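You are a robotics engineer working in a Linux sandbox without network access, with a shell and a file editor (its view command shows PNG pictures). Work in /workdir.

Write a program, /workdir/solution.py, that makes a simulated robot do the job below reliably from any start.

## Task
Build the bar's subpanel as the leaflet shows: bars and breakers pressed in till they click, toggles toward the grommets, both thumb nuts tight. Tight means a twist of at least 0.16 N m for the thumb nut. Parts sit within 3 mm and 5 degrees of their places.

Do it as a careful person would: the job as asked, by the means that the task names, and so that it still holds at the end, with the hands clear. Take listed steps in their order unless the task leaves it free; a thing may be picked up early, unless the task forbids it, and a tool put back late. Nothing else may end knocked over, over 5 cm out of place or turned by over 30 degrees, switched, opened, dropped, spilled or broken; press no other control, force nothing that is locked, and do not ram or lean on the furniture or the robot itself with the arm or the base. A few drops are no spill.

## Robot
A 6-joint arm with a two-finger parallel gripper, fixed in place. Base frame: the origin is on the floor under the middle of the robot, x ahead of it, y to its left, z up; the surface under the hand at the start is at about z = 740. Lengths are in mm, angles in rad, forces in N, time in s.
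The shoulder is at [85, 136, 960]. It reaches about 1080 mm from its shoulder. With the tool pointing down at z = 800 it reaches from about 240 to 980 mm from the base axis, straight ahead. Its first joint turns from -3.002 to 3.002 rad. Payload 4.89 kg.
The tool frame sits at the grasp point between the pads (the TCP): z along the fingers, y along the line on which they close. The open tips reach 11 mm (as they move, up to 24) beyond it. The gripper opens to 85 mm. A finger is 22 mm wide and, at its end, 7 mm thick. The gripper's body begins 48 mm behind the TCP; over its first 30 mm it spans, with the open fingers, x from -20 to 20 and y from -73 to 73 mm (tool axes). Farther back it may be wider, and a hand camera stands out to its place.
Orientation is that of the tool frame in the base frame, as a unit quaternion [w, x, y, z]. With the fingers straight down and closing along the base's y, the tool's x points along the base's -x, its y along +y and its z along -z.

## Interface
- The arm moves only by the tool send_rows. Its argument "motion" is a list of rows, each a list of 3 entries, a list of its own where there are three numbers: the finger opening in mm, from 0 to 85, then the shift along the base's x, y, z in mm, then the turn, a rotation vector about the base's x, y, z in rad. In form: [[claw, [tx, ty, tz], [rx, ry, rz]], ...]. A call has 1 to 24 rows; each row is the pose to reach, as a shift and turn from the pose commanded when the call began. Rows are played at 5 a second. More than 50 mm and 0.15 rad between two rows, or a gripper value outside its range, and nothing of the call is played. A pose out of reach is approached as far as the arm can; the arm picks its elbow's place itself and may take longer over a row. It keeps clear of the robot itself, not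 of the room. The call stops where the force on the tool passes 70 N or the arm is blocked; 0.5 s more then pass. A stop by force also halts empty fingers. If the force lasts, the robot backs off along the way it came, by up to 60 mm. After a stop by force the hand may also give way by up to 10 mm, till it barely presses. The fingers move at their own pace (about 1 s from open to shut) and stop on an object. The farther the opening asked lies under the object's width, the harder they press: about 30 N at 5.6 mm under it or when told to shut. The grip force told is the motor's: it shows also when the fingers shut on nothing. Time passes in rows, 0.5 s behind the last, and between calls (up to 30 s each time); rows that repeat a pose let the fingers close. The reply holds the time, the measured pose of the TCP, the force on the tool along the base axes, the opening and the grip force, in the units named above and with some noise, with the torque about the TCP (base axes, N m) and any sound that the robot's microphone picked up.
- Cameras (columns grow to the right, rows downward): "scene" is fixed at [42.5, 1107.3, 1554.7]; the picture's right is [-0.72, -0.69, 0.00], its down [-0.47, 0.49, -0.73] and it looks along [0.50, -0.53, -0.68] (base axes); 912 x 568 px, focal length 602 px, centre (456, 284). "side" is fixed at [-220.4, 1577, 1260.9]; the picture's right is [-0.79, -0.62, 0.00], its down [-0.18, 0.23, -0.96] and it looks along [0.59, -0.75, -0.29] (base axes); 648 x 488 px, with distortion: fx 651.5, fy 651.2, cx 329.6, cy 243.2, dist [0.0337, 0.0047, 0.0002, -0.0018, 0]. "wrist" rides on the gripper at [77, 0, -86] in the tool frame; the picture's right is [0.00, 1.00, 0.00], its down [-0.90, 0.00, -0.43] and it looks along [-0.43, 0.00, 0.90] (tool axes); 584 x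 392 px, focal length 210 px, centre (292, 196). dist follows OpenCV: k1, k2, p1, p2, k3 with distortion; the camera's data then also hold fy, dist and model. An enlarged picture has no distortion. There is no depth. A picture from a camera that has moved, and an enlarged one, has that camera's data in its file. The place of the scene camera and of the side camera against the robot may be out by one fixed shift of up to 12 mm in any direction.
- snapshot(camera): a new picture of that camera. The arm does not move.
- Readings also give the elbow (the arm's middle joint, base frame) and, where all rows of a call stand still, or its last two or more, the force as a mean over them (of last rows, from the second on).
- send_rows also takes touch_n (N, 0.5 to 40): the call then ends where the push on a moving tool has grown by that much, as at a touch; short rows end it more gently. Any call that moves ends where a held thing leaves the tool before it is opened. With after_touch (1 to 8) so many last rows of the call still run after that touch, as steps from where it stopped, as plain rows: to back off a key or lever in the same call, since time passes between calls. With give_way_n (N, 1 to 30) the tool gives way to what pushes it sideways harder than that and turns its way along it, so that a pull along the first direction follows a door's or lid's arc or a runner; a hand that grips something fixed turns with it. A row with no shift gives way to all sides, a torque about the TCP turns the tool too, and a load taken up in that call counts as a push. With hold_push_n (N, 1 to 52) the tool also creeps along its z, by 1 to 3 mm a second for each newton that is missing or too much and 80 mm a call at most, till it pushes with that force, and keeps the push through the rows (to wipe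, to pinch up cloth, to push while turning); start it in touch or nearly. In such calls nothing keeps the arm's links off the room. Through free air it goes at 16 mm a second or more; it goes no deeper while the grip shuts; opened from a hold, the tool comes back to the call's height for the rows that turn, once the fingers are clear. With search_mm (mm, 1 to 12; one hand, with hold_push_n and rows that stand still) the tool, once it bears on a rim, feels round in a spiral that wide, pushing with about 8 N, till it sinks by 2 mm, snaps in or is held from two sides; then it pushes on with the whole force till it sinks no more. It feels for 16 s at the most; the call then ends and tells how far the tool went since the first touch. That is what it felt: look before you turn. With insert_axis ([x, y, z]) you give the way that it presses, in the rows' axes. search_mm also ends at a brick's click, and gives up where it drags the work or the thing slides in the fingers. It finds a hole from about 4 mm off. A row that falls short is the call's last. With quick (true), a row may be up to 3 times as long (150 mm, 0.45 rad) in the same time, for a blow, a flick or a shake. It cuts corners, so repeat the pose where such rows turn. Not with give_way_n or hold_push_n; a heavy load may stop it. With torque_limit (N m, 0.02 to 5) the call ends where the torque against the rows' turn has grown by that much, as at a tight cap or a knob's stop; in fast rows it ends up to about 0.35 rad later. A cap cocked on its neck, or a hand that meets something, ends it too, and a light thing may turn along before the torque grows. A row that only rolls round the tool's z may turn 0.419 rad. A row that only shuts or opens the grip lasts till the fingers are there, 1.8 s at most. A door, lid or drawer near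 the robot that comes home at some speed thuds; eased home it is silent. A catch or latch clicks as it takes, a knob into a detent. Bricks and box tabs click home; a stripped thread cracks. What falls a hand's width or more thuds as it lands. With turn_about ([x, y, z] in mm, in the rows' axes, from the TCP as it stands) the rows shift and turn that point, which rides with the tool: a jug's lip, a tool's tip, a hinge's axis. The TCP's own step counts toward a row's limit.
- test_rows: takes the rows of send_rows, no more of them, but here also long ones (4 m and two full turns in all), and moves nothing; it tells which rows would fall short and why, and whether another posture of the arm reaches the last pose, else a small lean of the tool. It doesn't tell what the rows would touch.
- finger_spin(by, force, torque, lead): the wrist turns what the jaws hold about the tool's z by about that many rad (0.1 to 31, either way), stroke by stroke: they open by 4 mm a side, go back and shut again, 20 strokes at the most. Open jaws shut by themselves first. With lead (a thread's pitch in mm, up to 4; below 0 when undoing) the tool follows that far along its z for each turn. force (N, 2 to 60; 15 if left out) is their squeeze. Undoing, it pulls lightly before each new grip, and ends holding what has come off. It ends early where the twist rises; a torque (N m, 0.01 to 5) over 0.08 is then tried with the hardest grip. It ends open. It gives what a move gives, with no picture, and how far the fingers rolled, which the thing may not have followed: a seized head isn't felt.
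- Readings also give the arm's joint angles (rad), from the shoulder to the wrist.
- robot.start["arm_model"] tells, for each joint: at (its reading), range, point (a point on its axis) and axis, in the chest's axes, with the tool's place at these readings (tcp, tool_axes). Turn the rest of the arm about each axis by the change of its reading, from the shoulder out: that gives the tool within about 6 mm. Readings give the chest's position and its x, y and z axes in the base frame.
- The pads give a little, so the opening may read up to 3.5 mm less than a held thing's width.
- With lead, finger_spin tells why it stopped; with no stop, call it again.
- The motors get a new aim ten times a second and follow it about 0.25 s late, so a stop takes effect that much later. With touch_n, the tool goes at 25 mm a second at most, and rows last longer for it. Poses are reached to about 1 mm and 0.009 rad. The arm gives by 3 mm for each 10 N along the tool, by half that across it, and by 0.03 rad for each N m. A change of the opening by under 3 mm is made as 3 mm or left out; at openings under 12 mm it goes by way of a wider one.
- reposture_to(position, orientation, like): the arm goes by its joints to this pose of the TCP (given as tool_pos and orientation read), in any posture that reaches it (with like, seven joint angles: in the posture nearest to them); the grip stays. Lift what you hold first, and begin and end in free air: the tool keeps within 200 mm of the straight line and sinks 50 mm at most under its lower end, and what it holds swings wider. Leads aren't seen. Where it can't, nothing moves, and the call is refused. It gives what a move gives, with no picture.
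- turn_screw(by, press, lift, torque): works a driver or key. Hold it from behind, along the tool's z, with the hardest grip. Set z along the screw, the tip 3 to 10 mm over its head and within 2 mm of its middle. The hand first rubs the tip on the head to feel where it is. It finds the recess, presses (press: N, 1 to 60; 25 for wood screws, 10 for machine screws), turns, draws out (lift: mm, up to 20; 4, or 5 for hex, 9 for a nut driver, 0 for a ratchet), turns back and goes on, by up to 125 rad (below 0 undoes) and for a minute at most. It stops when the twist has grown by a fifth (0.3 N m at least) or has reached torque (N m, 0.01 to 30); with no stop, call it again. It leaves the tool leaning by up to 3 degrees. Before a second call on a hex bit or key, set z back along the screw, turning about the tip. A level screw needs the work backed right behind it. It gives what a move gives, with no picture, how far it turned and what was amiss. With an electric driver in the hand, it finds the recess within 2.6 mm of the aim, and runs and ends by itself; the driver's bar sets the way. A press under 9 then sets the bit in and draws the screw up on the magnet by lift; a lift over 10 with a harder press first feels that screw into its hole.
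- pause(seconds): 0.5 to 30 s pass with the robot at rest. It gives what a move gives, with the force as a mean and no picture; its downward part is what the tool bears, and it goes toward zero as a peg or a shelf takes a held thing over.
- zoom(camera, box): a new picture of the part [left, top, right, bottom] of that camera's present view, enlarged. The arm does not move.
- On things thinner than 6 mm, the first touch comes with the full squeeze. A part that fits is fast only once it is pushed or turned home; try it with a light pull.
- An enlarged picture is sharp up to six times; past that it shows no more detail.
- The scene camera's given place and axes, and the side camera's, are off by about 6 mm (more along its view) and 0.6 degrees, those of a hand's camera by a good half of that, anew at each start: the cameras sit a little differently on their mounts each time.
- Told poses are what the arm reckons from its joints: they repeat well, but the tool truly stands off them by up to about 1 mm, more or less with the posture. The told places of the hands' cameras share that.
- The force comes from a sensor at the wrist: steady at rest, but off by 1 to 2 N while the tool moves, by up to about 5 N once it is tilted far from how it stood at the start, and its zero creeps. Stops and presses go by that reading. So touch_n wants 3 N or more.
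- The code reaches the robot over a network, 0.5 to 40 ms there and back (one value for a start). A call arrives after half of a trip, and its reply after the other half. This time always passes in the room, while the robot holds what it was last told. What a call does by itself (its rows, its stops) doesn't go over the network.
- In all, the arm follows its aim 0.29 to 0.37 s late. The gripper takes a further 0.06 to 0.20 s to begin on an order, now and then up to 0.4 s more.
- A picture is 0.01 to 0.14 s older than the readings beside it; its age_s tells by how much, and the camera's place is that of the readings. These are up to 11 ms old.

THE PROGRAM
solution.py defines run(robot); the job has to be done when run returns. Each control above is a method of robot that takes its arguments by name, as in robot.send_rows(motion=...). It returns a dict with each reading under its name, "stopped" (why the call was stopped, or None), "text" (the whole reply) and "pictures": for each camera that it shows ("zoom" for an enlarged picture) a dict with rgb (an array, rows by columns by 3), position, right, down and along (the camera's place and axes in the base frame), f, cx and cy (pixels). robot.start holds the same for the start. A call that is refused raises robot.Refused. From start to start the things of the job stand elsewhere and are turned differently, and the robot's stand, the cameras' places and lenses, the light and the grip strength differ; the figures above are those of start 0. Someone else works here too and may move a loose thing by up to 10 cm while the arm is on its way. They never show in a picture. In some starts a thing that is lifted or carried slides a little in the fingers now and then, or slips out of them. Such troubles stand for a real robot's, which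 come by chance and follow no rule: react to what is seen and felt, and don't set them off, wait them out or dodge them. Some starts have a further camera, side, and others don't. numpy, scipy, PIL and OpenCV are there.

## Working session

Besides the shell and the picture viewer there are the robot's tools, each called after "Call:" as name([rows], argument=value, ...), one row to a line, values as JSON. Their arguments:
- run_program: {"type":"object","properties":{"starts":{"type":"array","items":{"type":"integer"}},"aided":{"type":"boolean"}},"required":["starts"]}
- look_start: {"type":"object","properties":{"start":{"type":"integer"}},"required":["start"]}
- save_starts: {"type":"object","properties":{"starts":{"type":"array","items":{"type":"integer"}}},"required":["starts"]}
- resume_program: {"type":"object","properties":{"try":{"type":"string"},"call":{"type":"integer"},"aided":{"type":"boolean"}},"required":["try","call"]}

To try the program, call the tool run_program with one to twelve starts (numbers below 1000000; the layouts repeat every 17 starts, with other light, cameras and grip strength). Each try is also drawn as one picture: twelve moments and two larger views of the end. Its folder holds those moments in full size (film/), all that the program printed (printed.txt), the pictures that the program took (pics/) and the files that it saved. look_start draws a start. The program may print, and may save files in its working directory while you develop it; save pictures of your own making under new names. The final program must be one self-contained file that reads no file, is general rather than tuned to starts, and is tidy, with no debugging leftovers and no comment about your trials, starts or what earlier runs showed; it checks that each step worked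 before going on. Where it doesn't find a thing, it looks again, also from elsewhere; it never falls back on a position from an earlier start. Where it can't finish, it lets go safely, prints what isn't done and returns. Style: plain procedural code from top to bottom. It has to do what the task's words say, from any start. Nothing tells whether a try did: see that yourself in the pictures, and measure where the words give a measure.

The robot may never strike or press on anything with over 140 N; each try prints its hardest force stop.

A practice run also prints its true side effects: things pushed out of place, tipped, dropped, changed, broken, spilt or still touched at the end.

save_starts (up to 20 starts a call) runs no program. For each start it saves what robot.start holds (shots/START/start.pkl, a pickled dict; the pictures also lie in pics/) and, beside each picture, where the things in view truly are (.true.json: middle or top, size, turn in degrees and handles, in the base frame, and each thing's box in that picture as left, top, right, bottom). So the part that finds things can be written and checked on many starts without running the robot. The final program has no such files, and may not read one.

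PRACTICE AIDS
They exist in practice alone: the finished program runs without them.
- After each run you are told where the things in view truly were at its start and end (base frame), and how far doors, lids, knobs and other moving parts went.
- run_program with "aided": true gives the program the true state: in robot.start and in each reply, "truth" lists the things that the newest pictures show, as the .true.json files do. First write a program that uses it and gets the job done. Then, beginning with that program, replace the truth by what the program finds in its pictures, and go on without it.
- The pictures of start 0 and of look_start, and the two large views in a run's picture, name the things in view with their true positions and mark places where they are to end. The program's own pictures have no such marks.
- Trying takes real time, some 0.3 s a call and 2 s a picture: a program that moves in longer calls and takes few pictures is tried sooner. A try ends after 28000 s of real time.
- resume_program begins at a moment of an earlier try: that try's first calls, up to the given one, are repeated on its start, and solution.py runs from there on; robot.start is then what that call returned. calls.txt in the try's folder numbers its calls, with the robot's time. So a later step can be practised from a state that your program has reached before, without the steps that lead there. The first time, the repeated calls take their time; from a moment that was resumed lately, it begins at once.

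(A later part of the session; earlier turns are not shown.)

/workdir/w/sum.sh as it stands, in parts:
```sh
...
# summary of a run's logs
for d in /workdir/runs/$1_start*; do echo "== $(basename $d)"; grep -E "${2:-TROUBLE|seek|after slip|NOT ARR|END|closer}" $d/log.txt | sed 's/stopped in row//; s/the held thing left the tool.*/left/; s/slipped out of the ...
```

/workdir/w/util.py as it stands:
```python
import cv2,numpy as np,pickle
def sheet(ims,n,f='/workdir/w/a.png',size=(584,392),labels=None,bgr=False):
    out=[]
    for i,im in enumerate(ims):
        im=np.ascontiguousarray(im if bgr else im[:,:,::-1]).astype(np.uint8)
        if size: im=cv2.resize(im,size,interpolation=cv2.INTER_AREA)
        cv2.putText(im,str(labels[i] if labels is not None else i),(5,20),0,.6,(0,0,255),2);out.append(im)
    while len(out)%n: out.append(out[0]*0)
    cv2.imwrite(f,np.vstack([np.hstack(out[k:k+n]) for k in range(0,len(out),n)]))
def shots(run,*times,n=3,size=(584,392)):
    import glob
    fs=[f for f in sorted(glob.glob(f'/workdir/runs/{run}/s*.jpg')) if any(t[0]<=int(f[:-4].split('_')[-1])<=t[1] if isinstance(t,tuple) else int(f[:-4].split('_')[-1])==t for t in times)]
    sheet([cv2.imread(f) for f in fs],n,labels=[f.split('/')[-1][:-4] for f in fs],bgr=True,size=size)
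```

```bash
cd /workdir/w; cp -r ../src src_022; cp ../solution.py solution_022_torture.py; for s in 73 102 105 114 115 116 117; do echo == $s; grep -E "DROP|TROUBLE|closely [a-z]|narrow|TWIN|aside|DECL|END|LEANT|VALUE" ../runs/022_start$s/log.txt | sed 's/slipped out of the fingers/SLIP/; s/ breaker//; s/stopped in row.*/(nat)/' | python3 -c "
import sys,re
for l in sys.stdin:
    l=re.sub(r'(\d)\.\d+(?=[ )])',lambda m:m.group(0)[:4] if m.group(0).startswith('0.') else m.group(1),l.strip())
    if 'TROUBLE' in l: l=re.sub(r' \([^)]*\) (\([^)]*\)) gap',r' \1 g',l).replace(' None','')
    if 'closely' in l: l=re.sub(r'\) \(0\.\d+ \(.*','',l)
    if ' take ' in l: l=' '.join(l.split()[:5])+' lean '+l.split()[-2]
    print(l[:110])"; done
```

```text
== 73
190s TROUBLE the bar is not where it was (171 -104 91) g 65
252s closely bar (36 -64 40) ((0.38 (10.44 -39 29) 166
252s closely bar (36 -64 40) ((0.39 (38 -59 66) 145
252s closely bar (36 -64 40) ((0.39 (38 -59 66) 145
294s closely bar (-47 -18 40) ((0.43 (-70.18 -39 38) 102
294s closely bar (-47 -18 40) ((0.43 (-70.18 -39 38) 102
294s closely bar (-47 -18 40) ((0.43 (-70.18 -39 38) 102
344s closely bar (170.78 -104 39) ((0.55 (168 -103 4) 86
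344s closely bar (170.78 -104 39) ((0.55 (168 -103 4) 86
344s closely bar (170.78 -104 39) ((0.55 (168 -103 4) 86
459s DROP bar (82 -57 83)
464s TROUBLE the bar SLIP (81 -57 129) g 0
521s closely bar (36 -65 40) ((0.78 (39 -66 11) 178
564s take bar 53 0.83 lean 12
628s TROUBLE the bar met something before it reached the bench (219 -187 46) g 54
638s TROUBLE the bar met something before it reached the bench (218 -187 43) g 54
921s DROP bar (74 12 108)
927s TROUBLE the bar SLIP (73 12 153) g 0
984s closely bar (71 12 40) ((0.69 (71 17 27) 78
1084s TROUBLE the bar SLIP (204 -179 85) g 16 (nat)
1142s closely bar (197 -165 39) ((0.68 (205 -179 4) 178
1167s TWIN (-0.01 0.03 -1) (0.01 0.03 1)
1555s DROP blue (81 -0.37 123)
1561s TROUBLE the blue SLIP (86 0.68 185) g 0
1617s closely blue (88 -29 39) ((0.63 (80.76 -19 50.76) 85
1652s take blue 24 0.56 lean 31
1666s TROUBLE the blue SLIP (232 -22 140.5) g 0 (nat)
1851s TWIN (-0 0.01 -1) (0 0.01 1)
1982s TWIN (0 -1 0) (-0 -1 -0)
2783s TROUBLE the thumb nut does not run down (102 0.24 151) g 38
2833s closely thumb nut (110.97 7 39) ((0.73 (101 0.49 74) 0.1
2833s TROUBLE the thumb nut has left its stud (67 -14 310.81) g 85
2895s TROUBLE the thumb nut SLIP (106 2 146) g 0 (nat)
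2951s closely thumb nut (110.97 7 39) ((0.73 (101 0.48 74) 0.1
3015s END 13 MB 521 cpu 544.06
== 102
131s take bar 53 0.74 lean 10.74
246s DROP bar (-26 -78 83)
252s TROUBLE the bar SLIP (-26 -81 129) g 0
313s closely bar (-23 -78 39) ((0.74 (-26 -79 64) 0.67
574s DROP bar (-0.77 -35 83)
580s TROUBLE the bar SLIP (-1 -37 129) g 0
633s closely bar (6 -10.48 40) ((0.71 (4 -4 17) 90.28
1228s DROP red (80.88 -3 123)
1234s TROUBLE the red SLIP (85 -3 186) g 0
1292s closely red (90.13 -32 39) ((0.61 (78 -22 50.44) 8
2118s END 13 MB 466 cpu 196.98
== 105
112s DECLINED (35 -446 1055) (-1 -0.13 0 1 1 1 -0.31) (out of reach, approached as far as the arm can: row 3 (
116s DECLINED (80.9 -443 1054) (-1 -0.22 0 2 1 1 -0.38) (out of reach, approached as far as the arm can: row 6
120s DECLINED (47 -443 1132) (-1 -0.17 0 1 1 1 -0.32) (out of reach, approached as far as the arm can: row 7 (
121s DECLINED (47 -443 1132) (-1 -0.17 0 1 1 1 -0.32) (out of reach, approached as far as the arm can: row 1 (
122s DECLINED (47 -443 1140.7) (-1 -0.17 0 1 1 1 -0.32) (out of reach, approached as far as the arm can: row 1
178s TROUBLE the fingers missed the bar (-146 -151 23) g 64
235s closely bar (-71 -206 39) ((0.71 (-70.03 -205 6) 89
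381s TROUBLE the bar SLIP (-19 -153 98) g 43 (nat)
418s TWIN (-0 0 -1) (0 0 1)
1043s DROP red (89 -4 123)
1049s TROUBLE the red SLIP (94 -4 186) g 0
1109s closely red (84 -41 39) ((0.62 (74 -40.77 59) 68
1156s closely red (274 -36 39) ((0.17 (202 -7 86) 57
1156s closely red (274 -36 39) ((0.17 (202 -7 86) 57
1156s closely red (274 -36 39) ((0.17 (202 -7 86) 57
1190s take red 24 0.73 lean 18
1328s take grommet 15 0.87 lean 5
1462s TROUBLE the cover SLIP (-248 -117 105) g 0 (nat)
1497s DROP cover (-31 -3 105)
1502s TROUBLE the cover SLIP (-23 -56 155) g 0
1562s closely cover (17 4 40) ((0.69 (-30.29 -7 83) 9
1656s TROUBLE the thumb nut SLIP (265 -50.57 114) g 0 (nat)
1709s closely thumb nut (244 -78 39) ((0.76 (270.24 -74 16) 0.69
1999s TROUBLE the thumb nut SLIP (217 -33 113) g 0 (nat)
2054s closely thumb nut (152 -125 39) ((0.7 (169 -127 10.68) 83
2144s DROP thumb nut (108 -0.04 109)
2150s TROUBLE the thumb nut SLIP (108 -0.53 170.84) g 0
2203s closely thumb nut (133 15 39) ((0.7 (145 11 10.1) 83
2667s END 13 MB 505 cpu 342.23
== 114
862s DROP yellow (61 -15 123)
868s TROUBLE the yellow SLIP (65 -12 186) g 0
924s closely yellow (43 -1 40) ((0.6 (37 -3 51) 21
1514s DROP thumb nut (-66 -9 109)
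1519s TROUBLE the thumb nut SLIP (-66 -8 171) g 0
1574s closely thumb nut (-67 42 39) ((0.77 (-71 48 75) 179
1956s take thumb nut 24 lean 9
2034s DROP thumb nut (107 -0.88 109)
2040s TROUBLE the thumb nut SLIP (106 -0.24 172) g 0
2093s closely thumb nut (132 3 40.01) ((0.73 (144 -4 17) 170.09
2135s take thumb nut 17 lean 17
2620s TROUBLE the thumb nut does not run down (102 -0.18 149) g 38
2646s TROUBLE the thumb nut has left its stud (151 1 299) g 38
2682s TROUBLE the thumb nut SLIP (97 -2 144) g 0 (nat)
2734s closely thumb nut (110.32 -10.48 40.01) ((0.75 (101 0.07 74) 0.27
2794s END 13 MB 469 cpu 226.53
== 115
517s TROUBLE the red SLIP (194 68 99) g 8 (nat)
648s TROUBLE the blue met something before it reached the bench (222 58 47) g 72 (nat)
663s TROUBLE the blue SLIP (27 -123 128) g 38 (nat)
709s closely blue (-140.04 -127 40.01) ((0.79 (-149 -134 18) 98
865s DROP yellow (92 25 123)
871s TROUBLE the yellow SLIP (96 24 185) g 0
928s closely yellow (55 16 40) ((0.58 (51 29 48) 64
928s closely yellow (55 16 40) ((0.58 (51 29 48) 64
928s closely yellow (55 16 40) ((0.58 (51 29 48) 64
965s take yellow 43 0.56 lean 11
972s take yellow 43 0.59 lean 8
983s TROUBLE the yellow has shifted too far in the fingers (305 43 142) g 45
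1401s take grommet 31 0.86 lean 9
2127s END 13 MB 480 cpu 251.71
== 116
172s DROP bar (-67 -41 108)
178s TROUBLE the bar SLIP (-67 -41 154) g 0
228s closely bar (-7 -60.03 39) ((0.61 (-8 -47 21) 84
264s closely bar (-166 206 40.1) ((0 (-46 57 41) 0.02) (0 (-135 212 5) 63))
264s closely bar (-166 206 40.1) ((0 (-46 57 41) 0.02) (0 (-135 212 5) 63))
264s closely bar (-166 206 40.1) ((0 (-46 57 41) 0.02) (0 (-135 212 5) 63))
303s closely bar (56 136 40.05) ((0.43 (87 125 51) 108
303s closely bar (56 136 40.05) ((0.44 (58 151 85) 120.37
303s closely bar (56 136 40.05) ((0.44 (58 151 85) 120.37
337s take bar 16 0.59 lean 5
374s TWIN (0 1 -0) (-0 1 0)
845s DROP blue (76 16 123)
851s TROUBLE the blue SLIP (80.56 16 186) g 0
897s closely blue (87 -34 39) ((0.65 (78 -28 53) 79
1207s DROP red (117 -63 123)
1212s TROUBLE the red SLIP (122 -64 185) g 0
2036s END 13 MB 467 cpu 288.77
== 117
183s DROP bar (-17 -52 83)
189s TROUBLE the bar SLIP (-17 -54 128) g 0
214s take bar 53 0.49 lean 10.12
540s DROP main (82 19 123)
546s TROUBLE the main SLIP (83 19 186) g 0
612s closely main (70.08 -48 39) ((0.63 (48 -36 43) 85
768s DROP red (35 6 123)
773s TROUBLE the red SLIP (39 8 186) g 0
824s closely red (79 -17 39) ((0.66 (75 -14 47) 90.04
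897s TROUBLE the red SLIP (270.94 -197 94) g 30.8 (nat)
1446s take grommet 31 0.86 lean 7
2093s END 13 MB 455 cpu 177.12
```

```bash
cd /workdir/w; grep -n "DROP grommet" ../runs/022_start112/log.txt; sed -n '/DROP grommet/,$p' ../runs/022_start112/log.txt | cut -c1-150 | head -40; python3 -c "
from util import *
import glob
fs=sorted(glob.glob('/workdir/runs/022_start112/s*.jpg'))[-6:]
sheet([cv2.imread(f) for f in fs],3,bgr=True,labels=[f.split('/')[-1] for f in fs])"
```

```text
211:1116s DROP grommet (106.45 -40.01 88.5)
1116s DROP grommet (106.45 -40.01 88.5)
1121s TROUBLE the grommet slipped out of the fingers (567.4 -474.6 878.8) (106.92 -40.48 139.15) gap 0 None
1123s after slip 0 28.4 (0.09 0.32 -0.47)
1146s seek grommet ((0.7 (63.83 -66.27 15.72)))
1156s take grommet 29 0.71 (1.1 -0.3 0 -0 0 0.3) lean 1.49 narrow
1163s shut 32 34.8 (0.43 0.29 -0.04)
1164s TROUBLE the fingers missed the grommet (610.3 -456.6 783.6) (63.98 -58.4 43.95) gap 36 None
1188s recheck grommet 0.6
1206s take grommet 29 0.64 (-2.1 0.6 0 -0 0 -0.3) lean 2.45 narrow
1215s shut 32 35 (0.13 0.43 0.08)
1216s TROUBLE the fingers missed the grommet (609 -455.9 784.6) (65.28 -59.1 44.95) gap 36 None
1243s recheck grommet 0.65
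1243s recheck thumb nut 0.65
1251s take grommet 29 0.71 (0.6 0.1 0 -0 0 0.6) lean 1.24 narrow
1257s shut 32 34.9 (-0.08 0.3 0.9)
1258s TROUBLE the fingers missed the grommet (610.1 -455.5 783.7) (64.18 -59.5 44.05) gap 36 None
1282s recheck grommet 0.71
1291s take grommet 29 0.74 (1.1 0.2 0 0 -0 -1.4) lean 2.57 narrow
1299s shut 32.4 35.2 (0.57 0.14 0.54)
1300s TROUBLE the fingers missed the grommet (611.5 -455.7 784.1) (62.78 -59.3 44.45) gap 36.4 None
1324s recheck grommet 0.64
1340s take grommet 29 0.7 (-0.2 -0.3 0.1 -0.1 -0 0.1) lean 0.11 narrow
1349s shut 32 34.8 (-0.26 0.27 0.56)
1351s TROUBLE the fingers missed the grommet (609.1 -455.7 784.1) (65.18 -59.3 44.45) gap 36 None
1378s recheck grommet 0.64
1396s take grommet 29 0.69 (-0.1 -0.2 0.1 -0.1 -0 -0.1) lean 0.92 narrow
1401s shut 32 34.9 (-0.13 0.43 0.16)
1402s TROUBLE the fingers missed the grommet (608.2 -455.3 782.3) (66.08 -59.7 42.65) gap 36 None
1430s recheck grommet 0.69
1438s take grommet 29 0.71 (0.7 0 -0 0 -0 -2) lean 1.45 narrow
1447s shut 32 34.8 (0.25 0.48 0.35)
1448s TROUBLE the fingers missed the grommet (608.6 -455 783) (65.68 -60 43.35) gap 36 None
1472s recheck grommet 0.63
1479s take grommet 29 0.7 (1.9 -0.1 -0 -0 0 0) lean 0.99 narrow
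1484s shut 32 35.2 (0.02 0.52 0.76)
1486s TROUBLE the fingers missed the grommet (608.5 -456.4 782.4) (65.78 -58.6 42.75) gap 36 None
1510s recheck grommet 0.71
1527s take grommet 29 0.7 (-1 -0.5 0 0.1 -0 0.5) lean 1.63 narrow
1535s shut 32 35.4 (-0.01 0.27 0.12)
1536s TROUBLE the fingers missed the grommet (607.1 -456.8 783.2) (67.18 -58.21 43.55) gap 36 None
```

View /workdir/w/a.png

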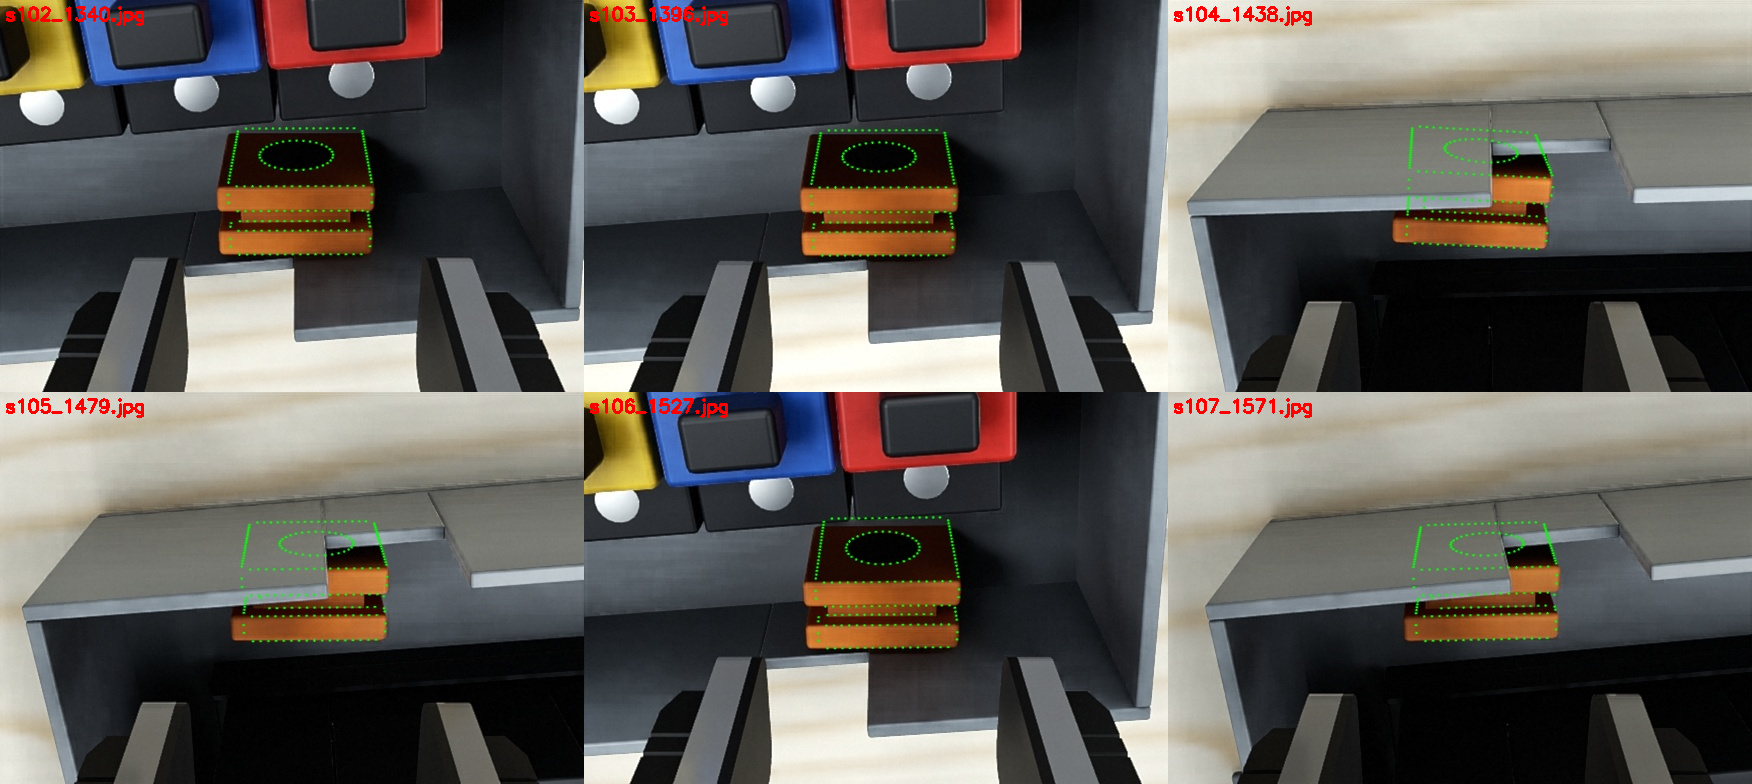

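```bash
cd /workdir && ls && wc -l src/*.py && cat build.sh && cat src/0_head.py src/f_arm.py
```

```text
build.sh
pics
runs
shots
solution.py
src
start0
w
    20 src/0_head.py
    46 src/a_geom.py
   140 src/b_shapes.py
   121 src/c_edges.py
   110 src/d_boxes.py
   247 src/e_search.py
   173 src/f_arm.py
   128 src/g_travel.py
    84 src/h_survey.py
   143 src/i_parts.py
   116 src/j_overview.py
   287 src/k_plan.py
   169 src/l_hands.py
   222 src/m_fit.py
   186 src/n_again.py
   110 src/o_job.py
  2302 total
#!/bin/bash
# joins the pieces; optional extra files (development only) are appended. FINAL=1 strips the lines marked #D
cd /workdir
python3 - "$@" <<'PY'
import glob,sys,os
parts=[open(f).read().strip('\n') for f in sorted(glob.glob('src/*.py'))+sys.argv[1:]]
text='\n\n\n'.join(parts)+'\n'
if os.environ.get('FINAL'): text=''.join(l for l in text.splitlines(True) if not l.rstrip().endswith('#D'))
open('solution.py','w').write(text)
PY
"""Builds the bar's subpanel: bars, breakers, grommets, cover and thumb nuts, in the leaflet's order.

Every thing is a small model of blocks and rods that is fitted to the hand camera's pictures.
Parts that lie on their side are first stood up on a free spot of the bench. Each part is then
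taken from above, measured in the hand, put in its place and checked there.
Lengths are in mm, forces in N; a pose is a 4 x 4 matrix in the robot's base frame.
"""
from types import SimpleNamespace

import cv2
import numpy as np
from scipy import ndimage
from scipy.spatial.transform import Rotation

S = SimpleNamespace()
UP = np.array([0.0, 0.0, 1.0])


class Trouble(Exception):
    """A step did not work out as planned."""
# ---------------------------------------------------------------- the arm


def measure_arm(start):
    """Takes the lengths of the links and the joints' ranges from the robot's own model."""
    model = start["arm_model"]
    used = [0, 1, 3, 4, 5, 6]
    points = np.array(model["point"])[used] + start["chest position"]
    axes = unit(np.array(model["axis"])[used])

    def apart(a, b, axis):
        return np.linalg.norm(np.cross(b - a, axis))

    S.base = np.array([*points[0, :2], points[1, 2]])
    S.upper_arm, S.forearm = apart(points[1], points[2], axes[1]), apart(points[2], points[3], axes[1])
    S.wrist_side = (points[4] - points[0]) @ axes[1]
    S.wrist_offset = apart(points[4], points[5], axes[5])
    S.hand_length = (np.add(model["tcp"], start["chest position"]) - points[4]) @ axes[5]
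    S.limits = np.array(model["range"])[used] + [0.1, -0.1]
    S.limits[2, 0] = 0.12
    S.limits[4] = [0.45, 2.42]  # folded further, the hand comes too near the forearm


def wrist_axes(position, z):
    """For a TCP and a tool's z: the wrist's middle, the shoulder's axis and the middle wrist joint's axis."""
    wrist = position - S.hand_length * z
    out = wrist - S.base
    swing = np.arctan2(out[..., 1], out[..., 0]) - np.arcsin(np.minimum(1, S.wrist_side / np.hypot(out[..., 0], out[..., 1])))
    shoulder = np.stack([-np.sin(swing), np.cos(swing), 0 * swing], -1)
    return wrist, shoulder, unit(np.cross(z, shoulder))


def solve_arm(poses):
    """The joint angles at these poses, by how far each is out of reach (mm), and points along the arm."""
    z = poses[..., :3, 2]
    wrist, shoulder, link = wrist_axes(poses[..., :3, 3], z)
    ahead = np.cross(shoulder, UP)
    knuckle = wrist - S.wrist_offset * link
    out, rise = ((knuckle - S.base) * ahead).sum(-1), knuckle[..., 2] - S.base[2]
    a, b = S.upper_arm, S.forearm
    bend = np.arccos(np.clip((out ** 2 + rise ** 2 - a * a - b * b) / (2 * a * b), -1, 1))
    lift = np.arctan2(out, rise) - np.arctan2(b * np.sin(bend), a + b * np.cos(bend))
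    pitch = np.arctan2(-link[..., 2], (link * ahead).sum(-1))
    roll = np.arctan2((poses[..., :3, 1] * link).sum(-1), -(poses[..., :3, 0] * link).sum(-1))
    joints = np.stack([np.arctan2(ahead[..., 1], ahead[..., 0]), lift, bend, lift + bend - pitch,
                       np.arccos(np.clip((z * shoulder).sum(-1), -1, 1)), roll], -1)
    longest = np.sqrt(a * a + b * b + 2 * a * b * np.cos(S.limits[2, 0] + 0.01))
    beyond = out - np.sqrt(np.maximum(longest ** 2 - rise ** 2, 0))
    elbow = S.base + a * (np.sin(lift)[..., None] * ahead + np.cos(lift)[..., None] * UP)
    side = S.wrist_side * shoulder
    chain = [(poses[..., :3, 3] - 140 * z, wrist - 25 * z, 5), (wrist, knuckle - 20 * link, 4),
             (knuckle, knuckle - 1.15 * side, 5), (knuckle - side, elbow, 11), (elbow + side, S.base + side, 8)]
    spheres = [p + (q - p) * t for p, q, count in chain for t in np.linspace(0, 1, count)]
    return joints, beyond, np.stack(spheres, -2)


def reachable(poses, spare=0.0):
    joints, beyond, spheres = solve_arm(poses)
    off_base = np.linalg.norm(spheres[..., :5, :2] - S.base[:2], axis=-1).min(-1) > 280
    return ((joints >= S.limits[:, 0]) & (joints <= S.limits[:, 1])).all(-1) & (beyond <= -spare + 0.5) & off_base


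def tool_poses(positions, z, rolls):
    """Tool poses from TCPs, directions of the fingers and angles of the last joint."""
    link = wrist_axes(positions, z)[2]
    x = -link * np.cos(rolls)[..., None] - np.cross(z, link) * np.sin(rolls)[..., None]
    poses = np.tile(np.eye(4), rolls.shape + (1, 1))
    poses[..., :3, :] = np.stack([x, np.cross(z, x), z, positions], -1)
    return poses


def pulled_in(poses):
    """The poses, each drawn toward the shoulder as far as the arm needs to reach it."""
    poses = np.array(poses)
    joints, beyond, _ = solve_arm(poses)
    poses[..., 0, 3] -= np.maximum(beyond, 0) * np.cos(joints[..., 0])
    poses[..., 1, 3] -= np.maximum(beyond, 0) * np.sin(joints[..., 0])
    return poses


def line(A, B, count):
    """count poses from A (left out) straight to B."""
    t = np.arange(1, count + 1)[:, None] / count
    poses = np.tile(np.eye(4), (count, 1, 1))
    poses[:, :3, :3] = Rotation.from_rotvec(t * turn_of(B[:3, :3] @ A[:3, :3].T)).as_matrix() @ A[:3, :3]
    poses[:, :3, 3] = A[:3, 3] + t * (B[:3, 3] - A[:3, 3])
    return poses


def rows_needed(A, B, step):
    return int(max(1, np.ceil(np.linalg.norm(B[:3, 3] - A[:3, 3]) / step), np.ceil(angle_between(A, B) / 7)))


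def swing(A, B, step):
    """Poses from A (left out) to B round the robot's base, with the last joint kept in its range."""
    ends = np.array([A, B])
    out = ends[:, :3, 3] - S.base
    polar = np.column_stack([np.hypot(out[:, 0], out[:, 1]), np.arctan2(out[:, 1], out[:, 0]), ends[:, 2, 3],
                             solve_arm(ends)[0][:, 5], ends[:, :3, 2]])
    t = np.linspace(0, 1, 121)
    mixed = polar[0] + t[:, None] * (polar[1] - polar[0])
    positions = np.column_stack([S.base[0] + mixed[:, 0] * np.cos(mixed[:, 1]), S.base[1] + mixed[:, 0] * np.sin(mixed[:, 1]), mixed[:, 2]])
    poses = tool_poses(positions, unit(mixed[:, 4:]), mixed[:, 3])
    turns = Rotation.from_matrix(poses[1:, :3, :3] @ poses[:-1, :3, :3].transpose(0, 2, 1)).magnitude()
    effort = np.maximum(np.linalg.norm(np.diff(positions, axis=0), axis=1) / step, turns / 0.115) + 1e-6
    effort = np.concatenate([[0], np.cumsum(effort)])
    chosen = np.searchsorted(effort, np.linspace(0, effort[-1], int(np.ceil(effort[-1])) + 1)[1:])
    return poses[np.minimum(chosen, 120)]


def note(reply):
    """Takes in the readings of a reply."""
    w, x, y, z = reply["orientation"]
    S.tool = frame(Rotation.from_quat([x, y, z, w]).as_matrix(), reply["tool_pos"])
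    S.reply = reply
    S.force = np.array(reply.get("mean force", reply["ft_force"]), float)
    S.clicked |= any(sound in str(reply.get("heard")) for sound in ("snap", "click"))
    if "heard" in reply.get("text", ""): say("HEARD", reply.get("heard"))  #D
    if "leant" in reply.get("text", "") or "hardest press" in reply.get("text", "") and not S.__dict__.get("leant"): S.leant = True; say("LEANT", S.tool[:3, 3], reply["joint angles"], [l for l in reply["text"].split("\n") if "leant" in l or "hardest" in l])  #D
    return reply


def holds():
    return abs(S.reply["finger_gap"] - S.held["width"] + 1) < 3.5 and S.reply["finger_force"] > 5


def send(poses, gap=None, **options):
    """One call of rows through these poses; the rows count from where the tool now stands."""
    S.gap = S.gap if gap is None else float(np.clip(gap, 0, 85))
    rows = [[S.gap, (T[:3, 3] - S.tool[:3, 3]).tolist(), turn_of(T[:3, :3] @ S.tool[:3, :3].T).tolist()] for T in poses]
    reply = note(S.robot.send_rows(motion=rows, **options))
    if S.held is not None and ("left the tool" in str(reply["stopped"]) or not holds()):
        raise Trouble("the " + S.held["kind"] + " slipped out of the fingers")
    return reply


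def distance_between(A, B):
    return np.linalg.norm(A[:3, 3] - B[:3, 3]) + 3 * angle_between(A, B)


def follow(poses, gap=None, turn_back=True):
    """Goes through the poses in free air and comes to rest at the last; where the arm declines, it backs out."""
    poses = list(poses) + [poses[-1]]
    passed = [S.tool]
    while poses:
        rows = []
        while poses and len(rows) < 22:
            last = rows[-1] if rows else S.tool
            rows.append(line(last, poses[0], rows_needed(last, poses[0], 48))[0])
            if np.allclose(rows[-1], poses[0], atol=1e-6):
                poses.pop(0)
        reply = send(rows, gap)
        passed += rows
        if reply["stopped"]:
            raise Trouble("a move was stopped: " + str(reply["stopped"]))
        if np.linalg.norm(S.tool[:3, 3] - rows[-1][:3, 3]) > 25 or angle_between(S.tool, rows[-1]) > 8:
            say("DECLINED", S.tool[:3, 3], reply["joint angles"], [l for l in reply["text"].split("\n") if "short" in l])  #D
            if turn_back:
                reached = np.argmin([distance_between(T, S.tool) for T in passed])
                follow(passed[:reached + 1][::-1][:6], turn_back=False)
            raise Trouble("the arm did not get where it was sent")


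def settle(T, within=0.3):
    """Takes out what is left between the tool and the pose T."""
    for _ in range(3):
        if np.linalg.norm(S.tool[:3, 3] - T[:3, 3]) < within and angle_between(S.tool, T) < within:
            return
        follow([T])


def slide(T, step=25, gap=None):
    follow(line(S.tool, T, rows_needed(S.tool, T, step)), gap)
```

```bash
cd /workdir && cat src/l_hands.py
```

```text
# ---------------------------------------------------------------- taking parts and setting them down


def hover_over(T, gap, load=NO_BOXES):
    """The pose over T at which the hand and its load pass above every loose part."""
    rise = max(30, S.bench + SAFE_HEIGHT - lowest(placed(np.vstack([hand_boxes(gap), load]), T)).min())
    return pulled_in(shifted(T, rise * way_up(T[:3, 1])))


def feel_down(T, force, step):
    """Goes straight toward T till the push has grown by force; tells whether it met something."""
    count = min(24, rows_needed(S.tool, T, step))
    return bool(send(line(S.tool, T, count), touch_n=force)["stopped"])


def push(force):
    """Bears down with this force for a moment."""
    send([S.tool] * 6, hold_push_n=force, insert_axis=[0, 0, -1])


def set_gap(gap):
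    send([S.tool], gap)


def measure_held(view):
    """Fits the held part in a picture, and so learns how it sits between the fingers; small changes are the likelier."""
    thing, best = S.held, (0, None)
    starts = [(turn, x, 0, z) for turn in (0, -12, 12, -25, 25, -40, 40) for x in range(-18, 19, 6) for z in range(-6, 25, 6)]
    starts += [(turn, 0, y, 0) for turn in (0, -12, 12) for y in (-1.5, 1.5)]
    starts.sort(key=lambda s: np.linalg.norm(np.divide(s, [2.5, 1, 1, 1.5])))
    for count, (turn, x, y, z) in enumerate(starts):
        start = S.tool @ frame(rot("y", turn), [x, y, z]) @ thing["in hand"]
        T, quality, _ = fit([view], thing["kind"], start, [4, 2.5, 1.5, 0.9, 0.7], (5, 1.5, 5, 1, 10, 1), axes=S.tool[:3, :3])
        best = max(best, (quality - angle_between(T, S.tool @ thing["in hand"]) / 400, T), key=lambda f: f[0])
        if best[0] > (0.8 if count < 50 else 0.66):
            break
    say("held", best[0], step_of(thing["in hand"], inv(S.tool) @ best[1], np.eye(3), KINDS[thing["kind"]]["middle"]))  #D
    shot(view, (thing["kind"], best[1]))  #D
    if best[0] < 0.35:
        raise Trouble("the " + thing["kind"] + " does not sit well in the fingers")
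    thing["in hand"] = inv(S.tool) @ best[1]


def held_middle():
    return apply(S.tool @ S.held["in hand"], KINDS[S.held["kind"]]["middle"])


def top_verdict(view, name, T, blockers):
    """1 if the top of a bar or grommet is where the pose has it, -1 if another face is there, 0 if that does not show.

    A bar's top is the face with the screws, a grommet's the one without a groove.
    """
    height = 15 if name == "bar" else 29
    x, y = np.meshgrid(np.arange(-10, 10.1, 0.4), [-5, -1, 0, 1, 5])
    points = apply(T, np.stack([x, y, np.full(x.shape, height)], -1))
    pixels = project(view, points)
    facing = unit(view["pose"][:3, 3] - points[2, 25]) @ T[:3, 2]
    if facing < (0.3 if name == "bar" else 0.5) or not in_picture(view, pixels).all() or hidden(view, points[2], blockers).any():
        return 0
    green = sample(view["tone"], pixels)[..., 1] ** 2
    middle = green[1:4].mean(0)
    if name == "bar":
        return 1 if np.abs(middle[4:] + middle[:-4] - 2 * middle[2:-2]).mean() > 0.08 * middle.mean() else -1
    return 1 if middle.mean() > 0.92 * green[::4].mean() else -1


def turned_right(view, thing):
    """A bar or grommet looks much alike when it is turned over; gives the one of its poses that suits the view."""
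    name, height = thing["kind"], 7.1 if thing["kind"] == "bar" else 14.5
    turns = {"bar": (0, 180), "grommet": (0, 180, 90, -90)}.get(name)
    if not turns:
        return thing["pose"]
    twins = [thing["pose"] @ frame(rot("y", a), height * UP) @ frame(None, -height * UP) for a in turns]
    return max(twins, key=lambda T: top_verdict(view, name, T, blockers_of(thing)))


def check_from_above(move):
    """Goes over the part and measures it there; tells whether it can be taken as planned."""
    thing, kind = move["thing"], KINDS[move["thing"]["kind"]]
    S.spot = middle_of(thing)
    travel(hover_over(thing["pose"] @ move["skew"] @ move["grasp"], move["gap"]), move["gap"])
    view = look(middle_of(thing), kind["radius"] + 22)
    T, quality = refine([view], thing["kind"], thing["pose"], blockers_of(thing), height=0.6)
    say("take", thing["kind"], move["width"], quality, step_of(thing["pose"], T, np.eye(3), kind["middle"]), "lean", np.degrees(np.arccos(-S.tool[2, 2])), "narrow" * int(move["gap"] < open_gap(move["width"])))  #D
    shot(view, (thing["kind"], T))  #D
    if quality < (LIKELY if thing.pop("doubted", False) or distance_between(T, thing["pose"]) < 4 else 0.54):
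        thing.update(pose=None, doubted=True)
        raise Trouble("the " + thing["kind"] + " is not where it was")
    thing["pose"] = T
    twin = turned_right(view, thing)
    if angle_between(T, twin) > 45:
        say("TWIN", T[2, :3], twin[2, :3])  #D
        thing["pose"] = refine([view], thing["kind"], twin, blockers_of(thing), height=3)[0]
        return False
    return room_for((T @ move["skew"] @ move["grasp"])[None], np.array([move["gap"]]), obstacles(thing))[0] > 0.3


def reach_round(target):
    """Lowers the open fingers to the target; where they meet something, they are lifted and tried a little to the side."""
    back = way_up(target[:3, 1])
    for x, y in ((0, 0), (0, 1.5), (0, -1.5), (2.5, 0), (-2.5, 0)):
        T = target @ frame(None, [x, y, 0])
        if x or y:
            say("reach aside", x, y, (S.tool - target)[:3, 3])  #D
            follow([shifted(S.tool, 4 * back), shifted(T, ((S.tool - T)[:3, 3] @ back + 4) * back)])
        if not feel_down(T, 6, 5) or np.linalg.norm(S.tool[:3, 3] - T[:3, 3]) < 3:
            return settle(T, 0.6)
    raise Trouble("the fingers met something beside the part")


def take(move):
    """Grips the part under the hand and lifts it."""
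    thing, width, gap = move["thing"], move["width"], move["gap"]
    gripped = thing["pose"] @ move["skew"]
    target = gripped @ move["grasp"]
    slide(hover_over(target, gap))
    reach_round(target)
    set_gap(0)
    thing.update({"in hand": inv(S.tool) @ gripped, "width": width, "refusals": 0, "mishaps": 0})
    S.held, S.clicked = thing, False
    say("shut", S.reply["finger_gap"], S.reply["finger_force"], S.force)  #D
    if not holds():
        release(gap)
        raise Trouble("the fingers missed the " + thing["kind"])
    slide(raised(S.tool, 10), 5)
    slide(hover_over(target, width, load_boxes()), 15)


def release(gap):
    """Opens the fingers and leaves the part where it is."""
    thing, S.held = S.held, None
    thing["pose"] = S.tool @ thing["in hand"]
    set_gap(gap)


def draw_back(height):
    slide(raised(S.tool, 12), 6)
    slide(raised(S.tool, height - 12), 20)


def setting_pose(move):
    """The tool pose that sets the held part on the bench, making up as far as there is room for how it has shifted."""
    exact = move["down"] @ inv(S.held["in hand"])
    tools = np.array([exact, *line(exact, move["down"] @ move["grasp"], 4)])
    tools[:, 2, 3] += np.maximum(S.bench - lowest(placed(hand_boxes(move["width"]), tools)).min(1),
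                                 lowest(placed(load_boxes(), exact)).min() - lowest(placed(load_boxes(), tools)).min(1))
    for T, room in zip(tools, room_for(tools, np.full(len(tools), open_gap(move["width"])), obstacles(S.held))):
        if room >= 0 and angle_between(T, exact) < 14:
            return T
    raise Trouble("the " + S.held["kind"] + " has shifted too far in the fingers")


def set_down(move):
    """Stands the held part on the bench at the planned pose and draws the hand away."""
    thing, width = move["thing"], move["width"]
    S.spot = move["down"][:3, 3]
    travel(hover_over(move["down"] @ inv(thing["in hand"]), width, load_boxes()))
    careful = thing["mishaps"] < 3
    if careful:
        measure_held(look(held_middle(), min(KINDS[thing["kind"]]["radius"] + 12, 110)))
    target = setting_pose(move)
    slide(hover_over(target, width, load_boxes()))
    met = feel_down(shifted(target, 4 * UP), 6, 5) or feel_down(shifted(target, -3 * UP), 3, 0.7)
    say("down", met, S.tool[2, 3] - target[2, 3], S.force, S.reply["finger_gap"])  #D
    if careful and S.tool[2, 3] > target[2, 3] + 7:
        raise Trouble("the " + thing["kind"] + " met something before it reached the bench")
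    release(open_gap(width))
    thing["pose"] = move["down"]
    draw_back(hover_over(target, S.gap)[2, 3] - target[2, 3])
```

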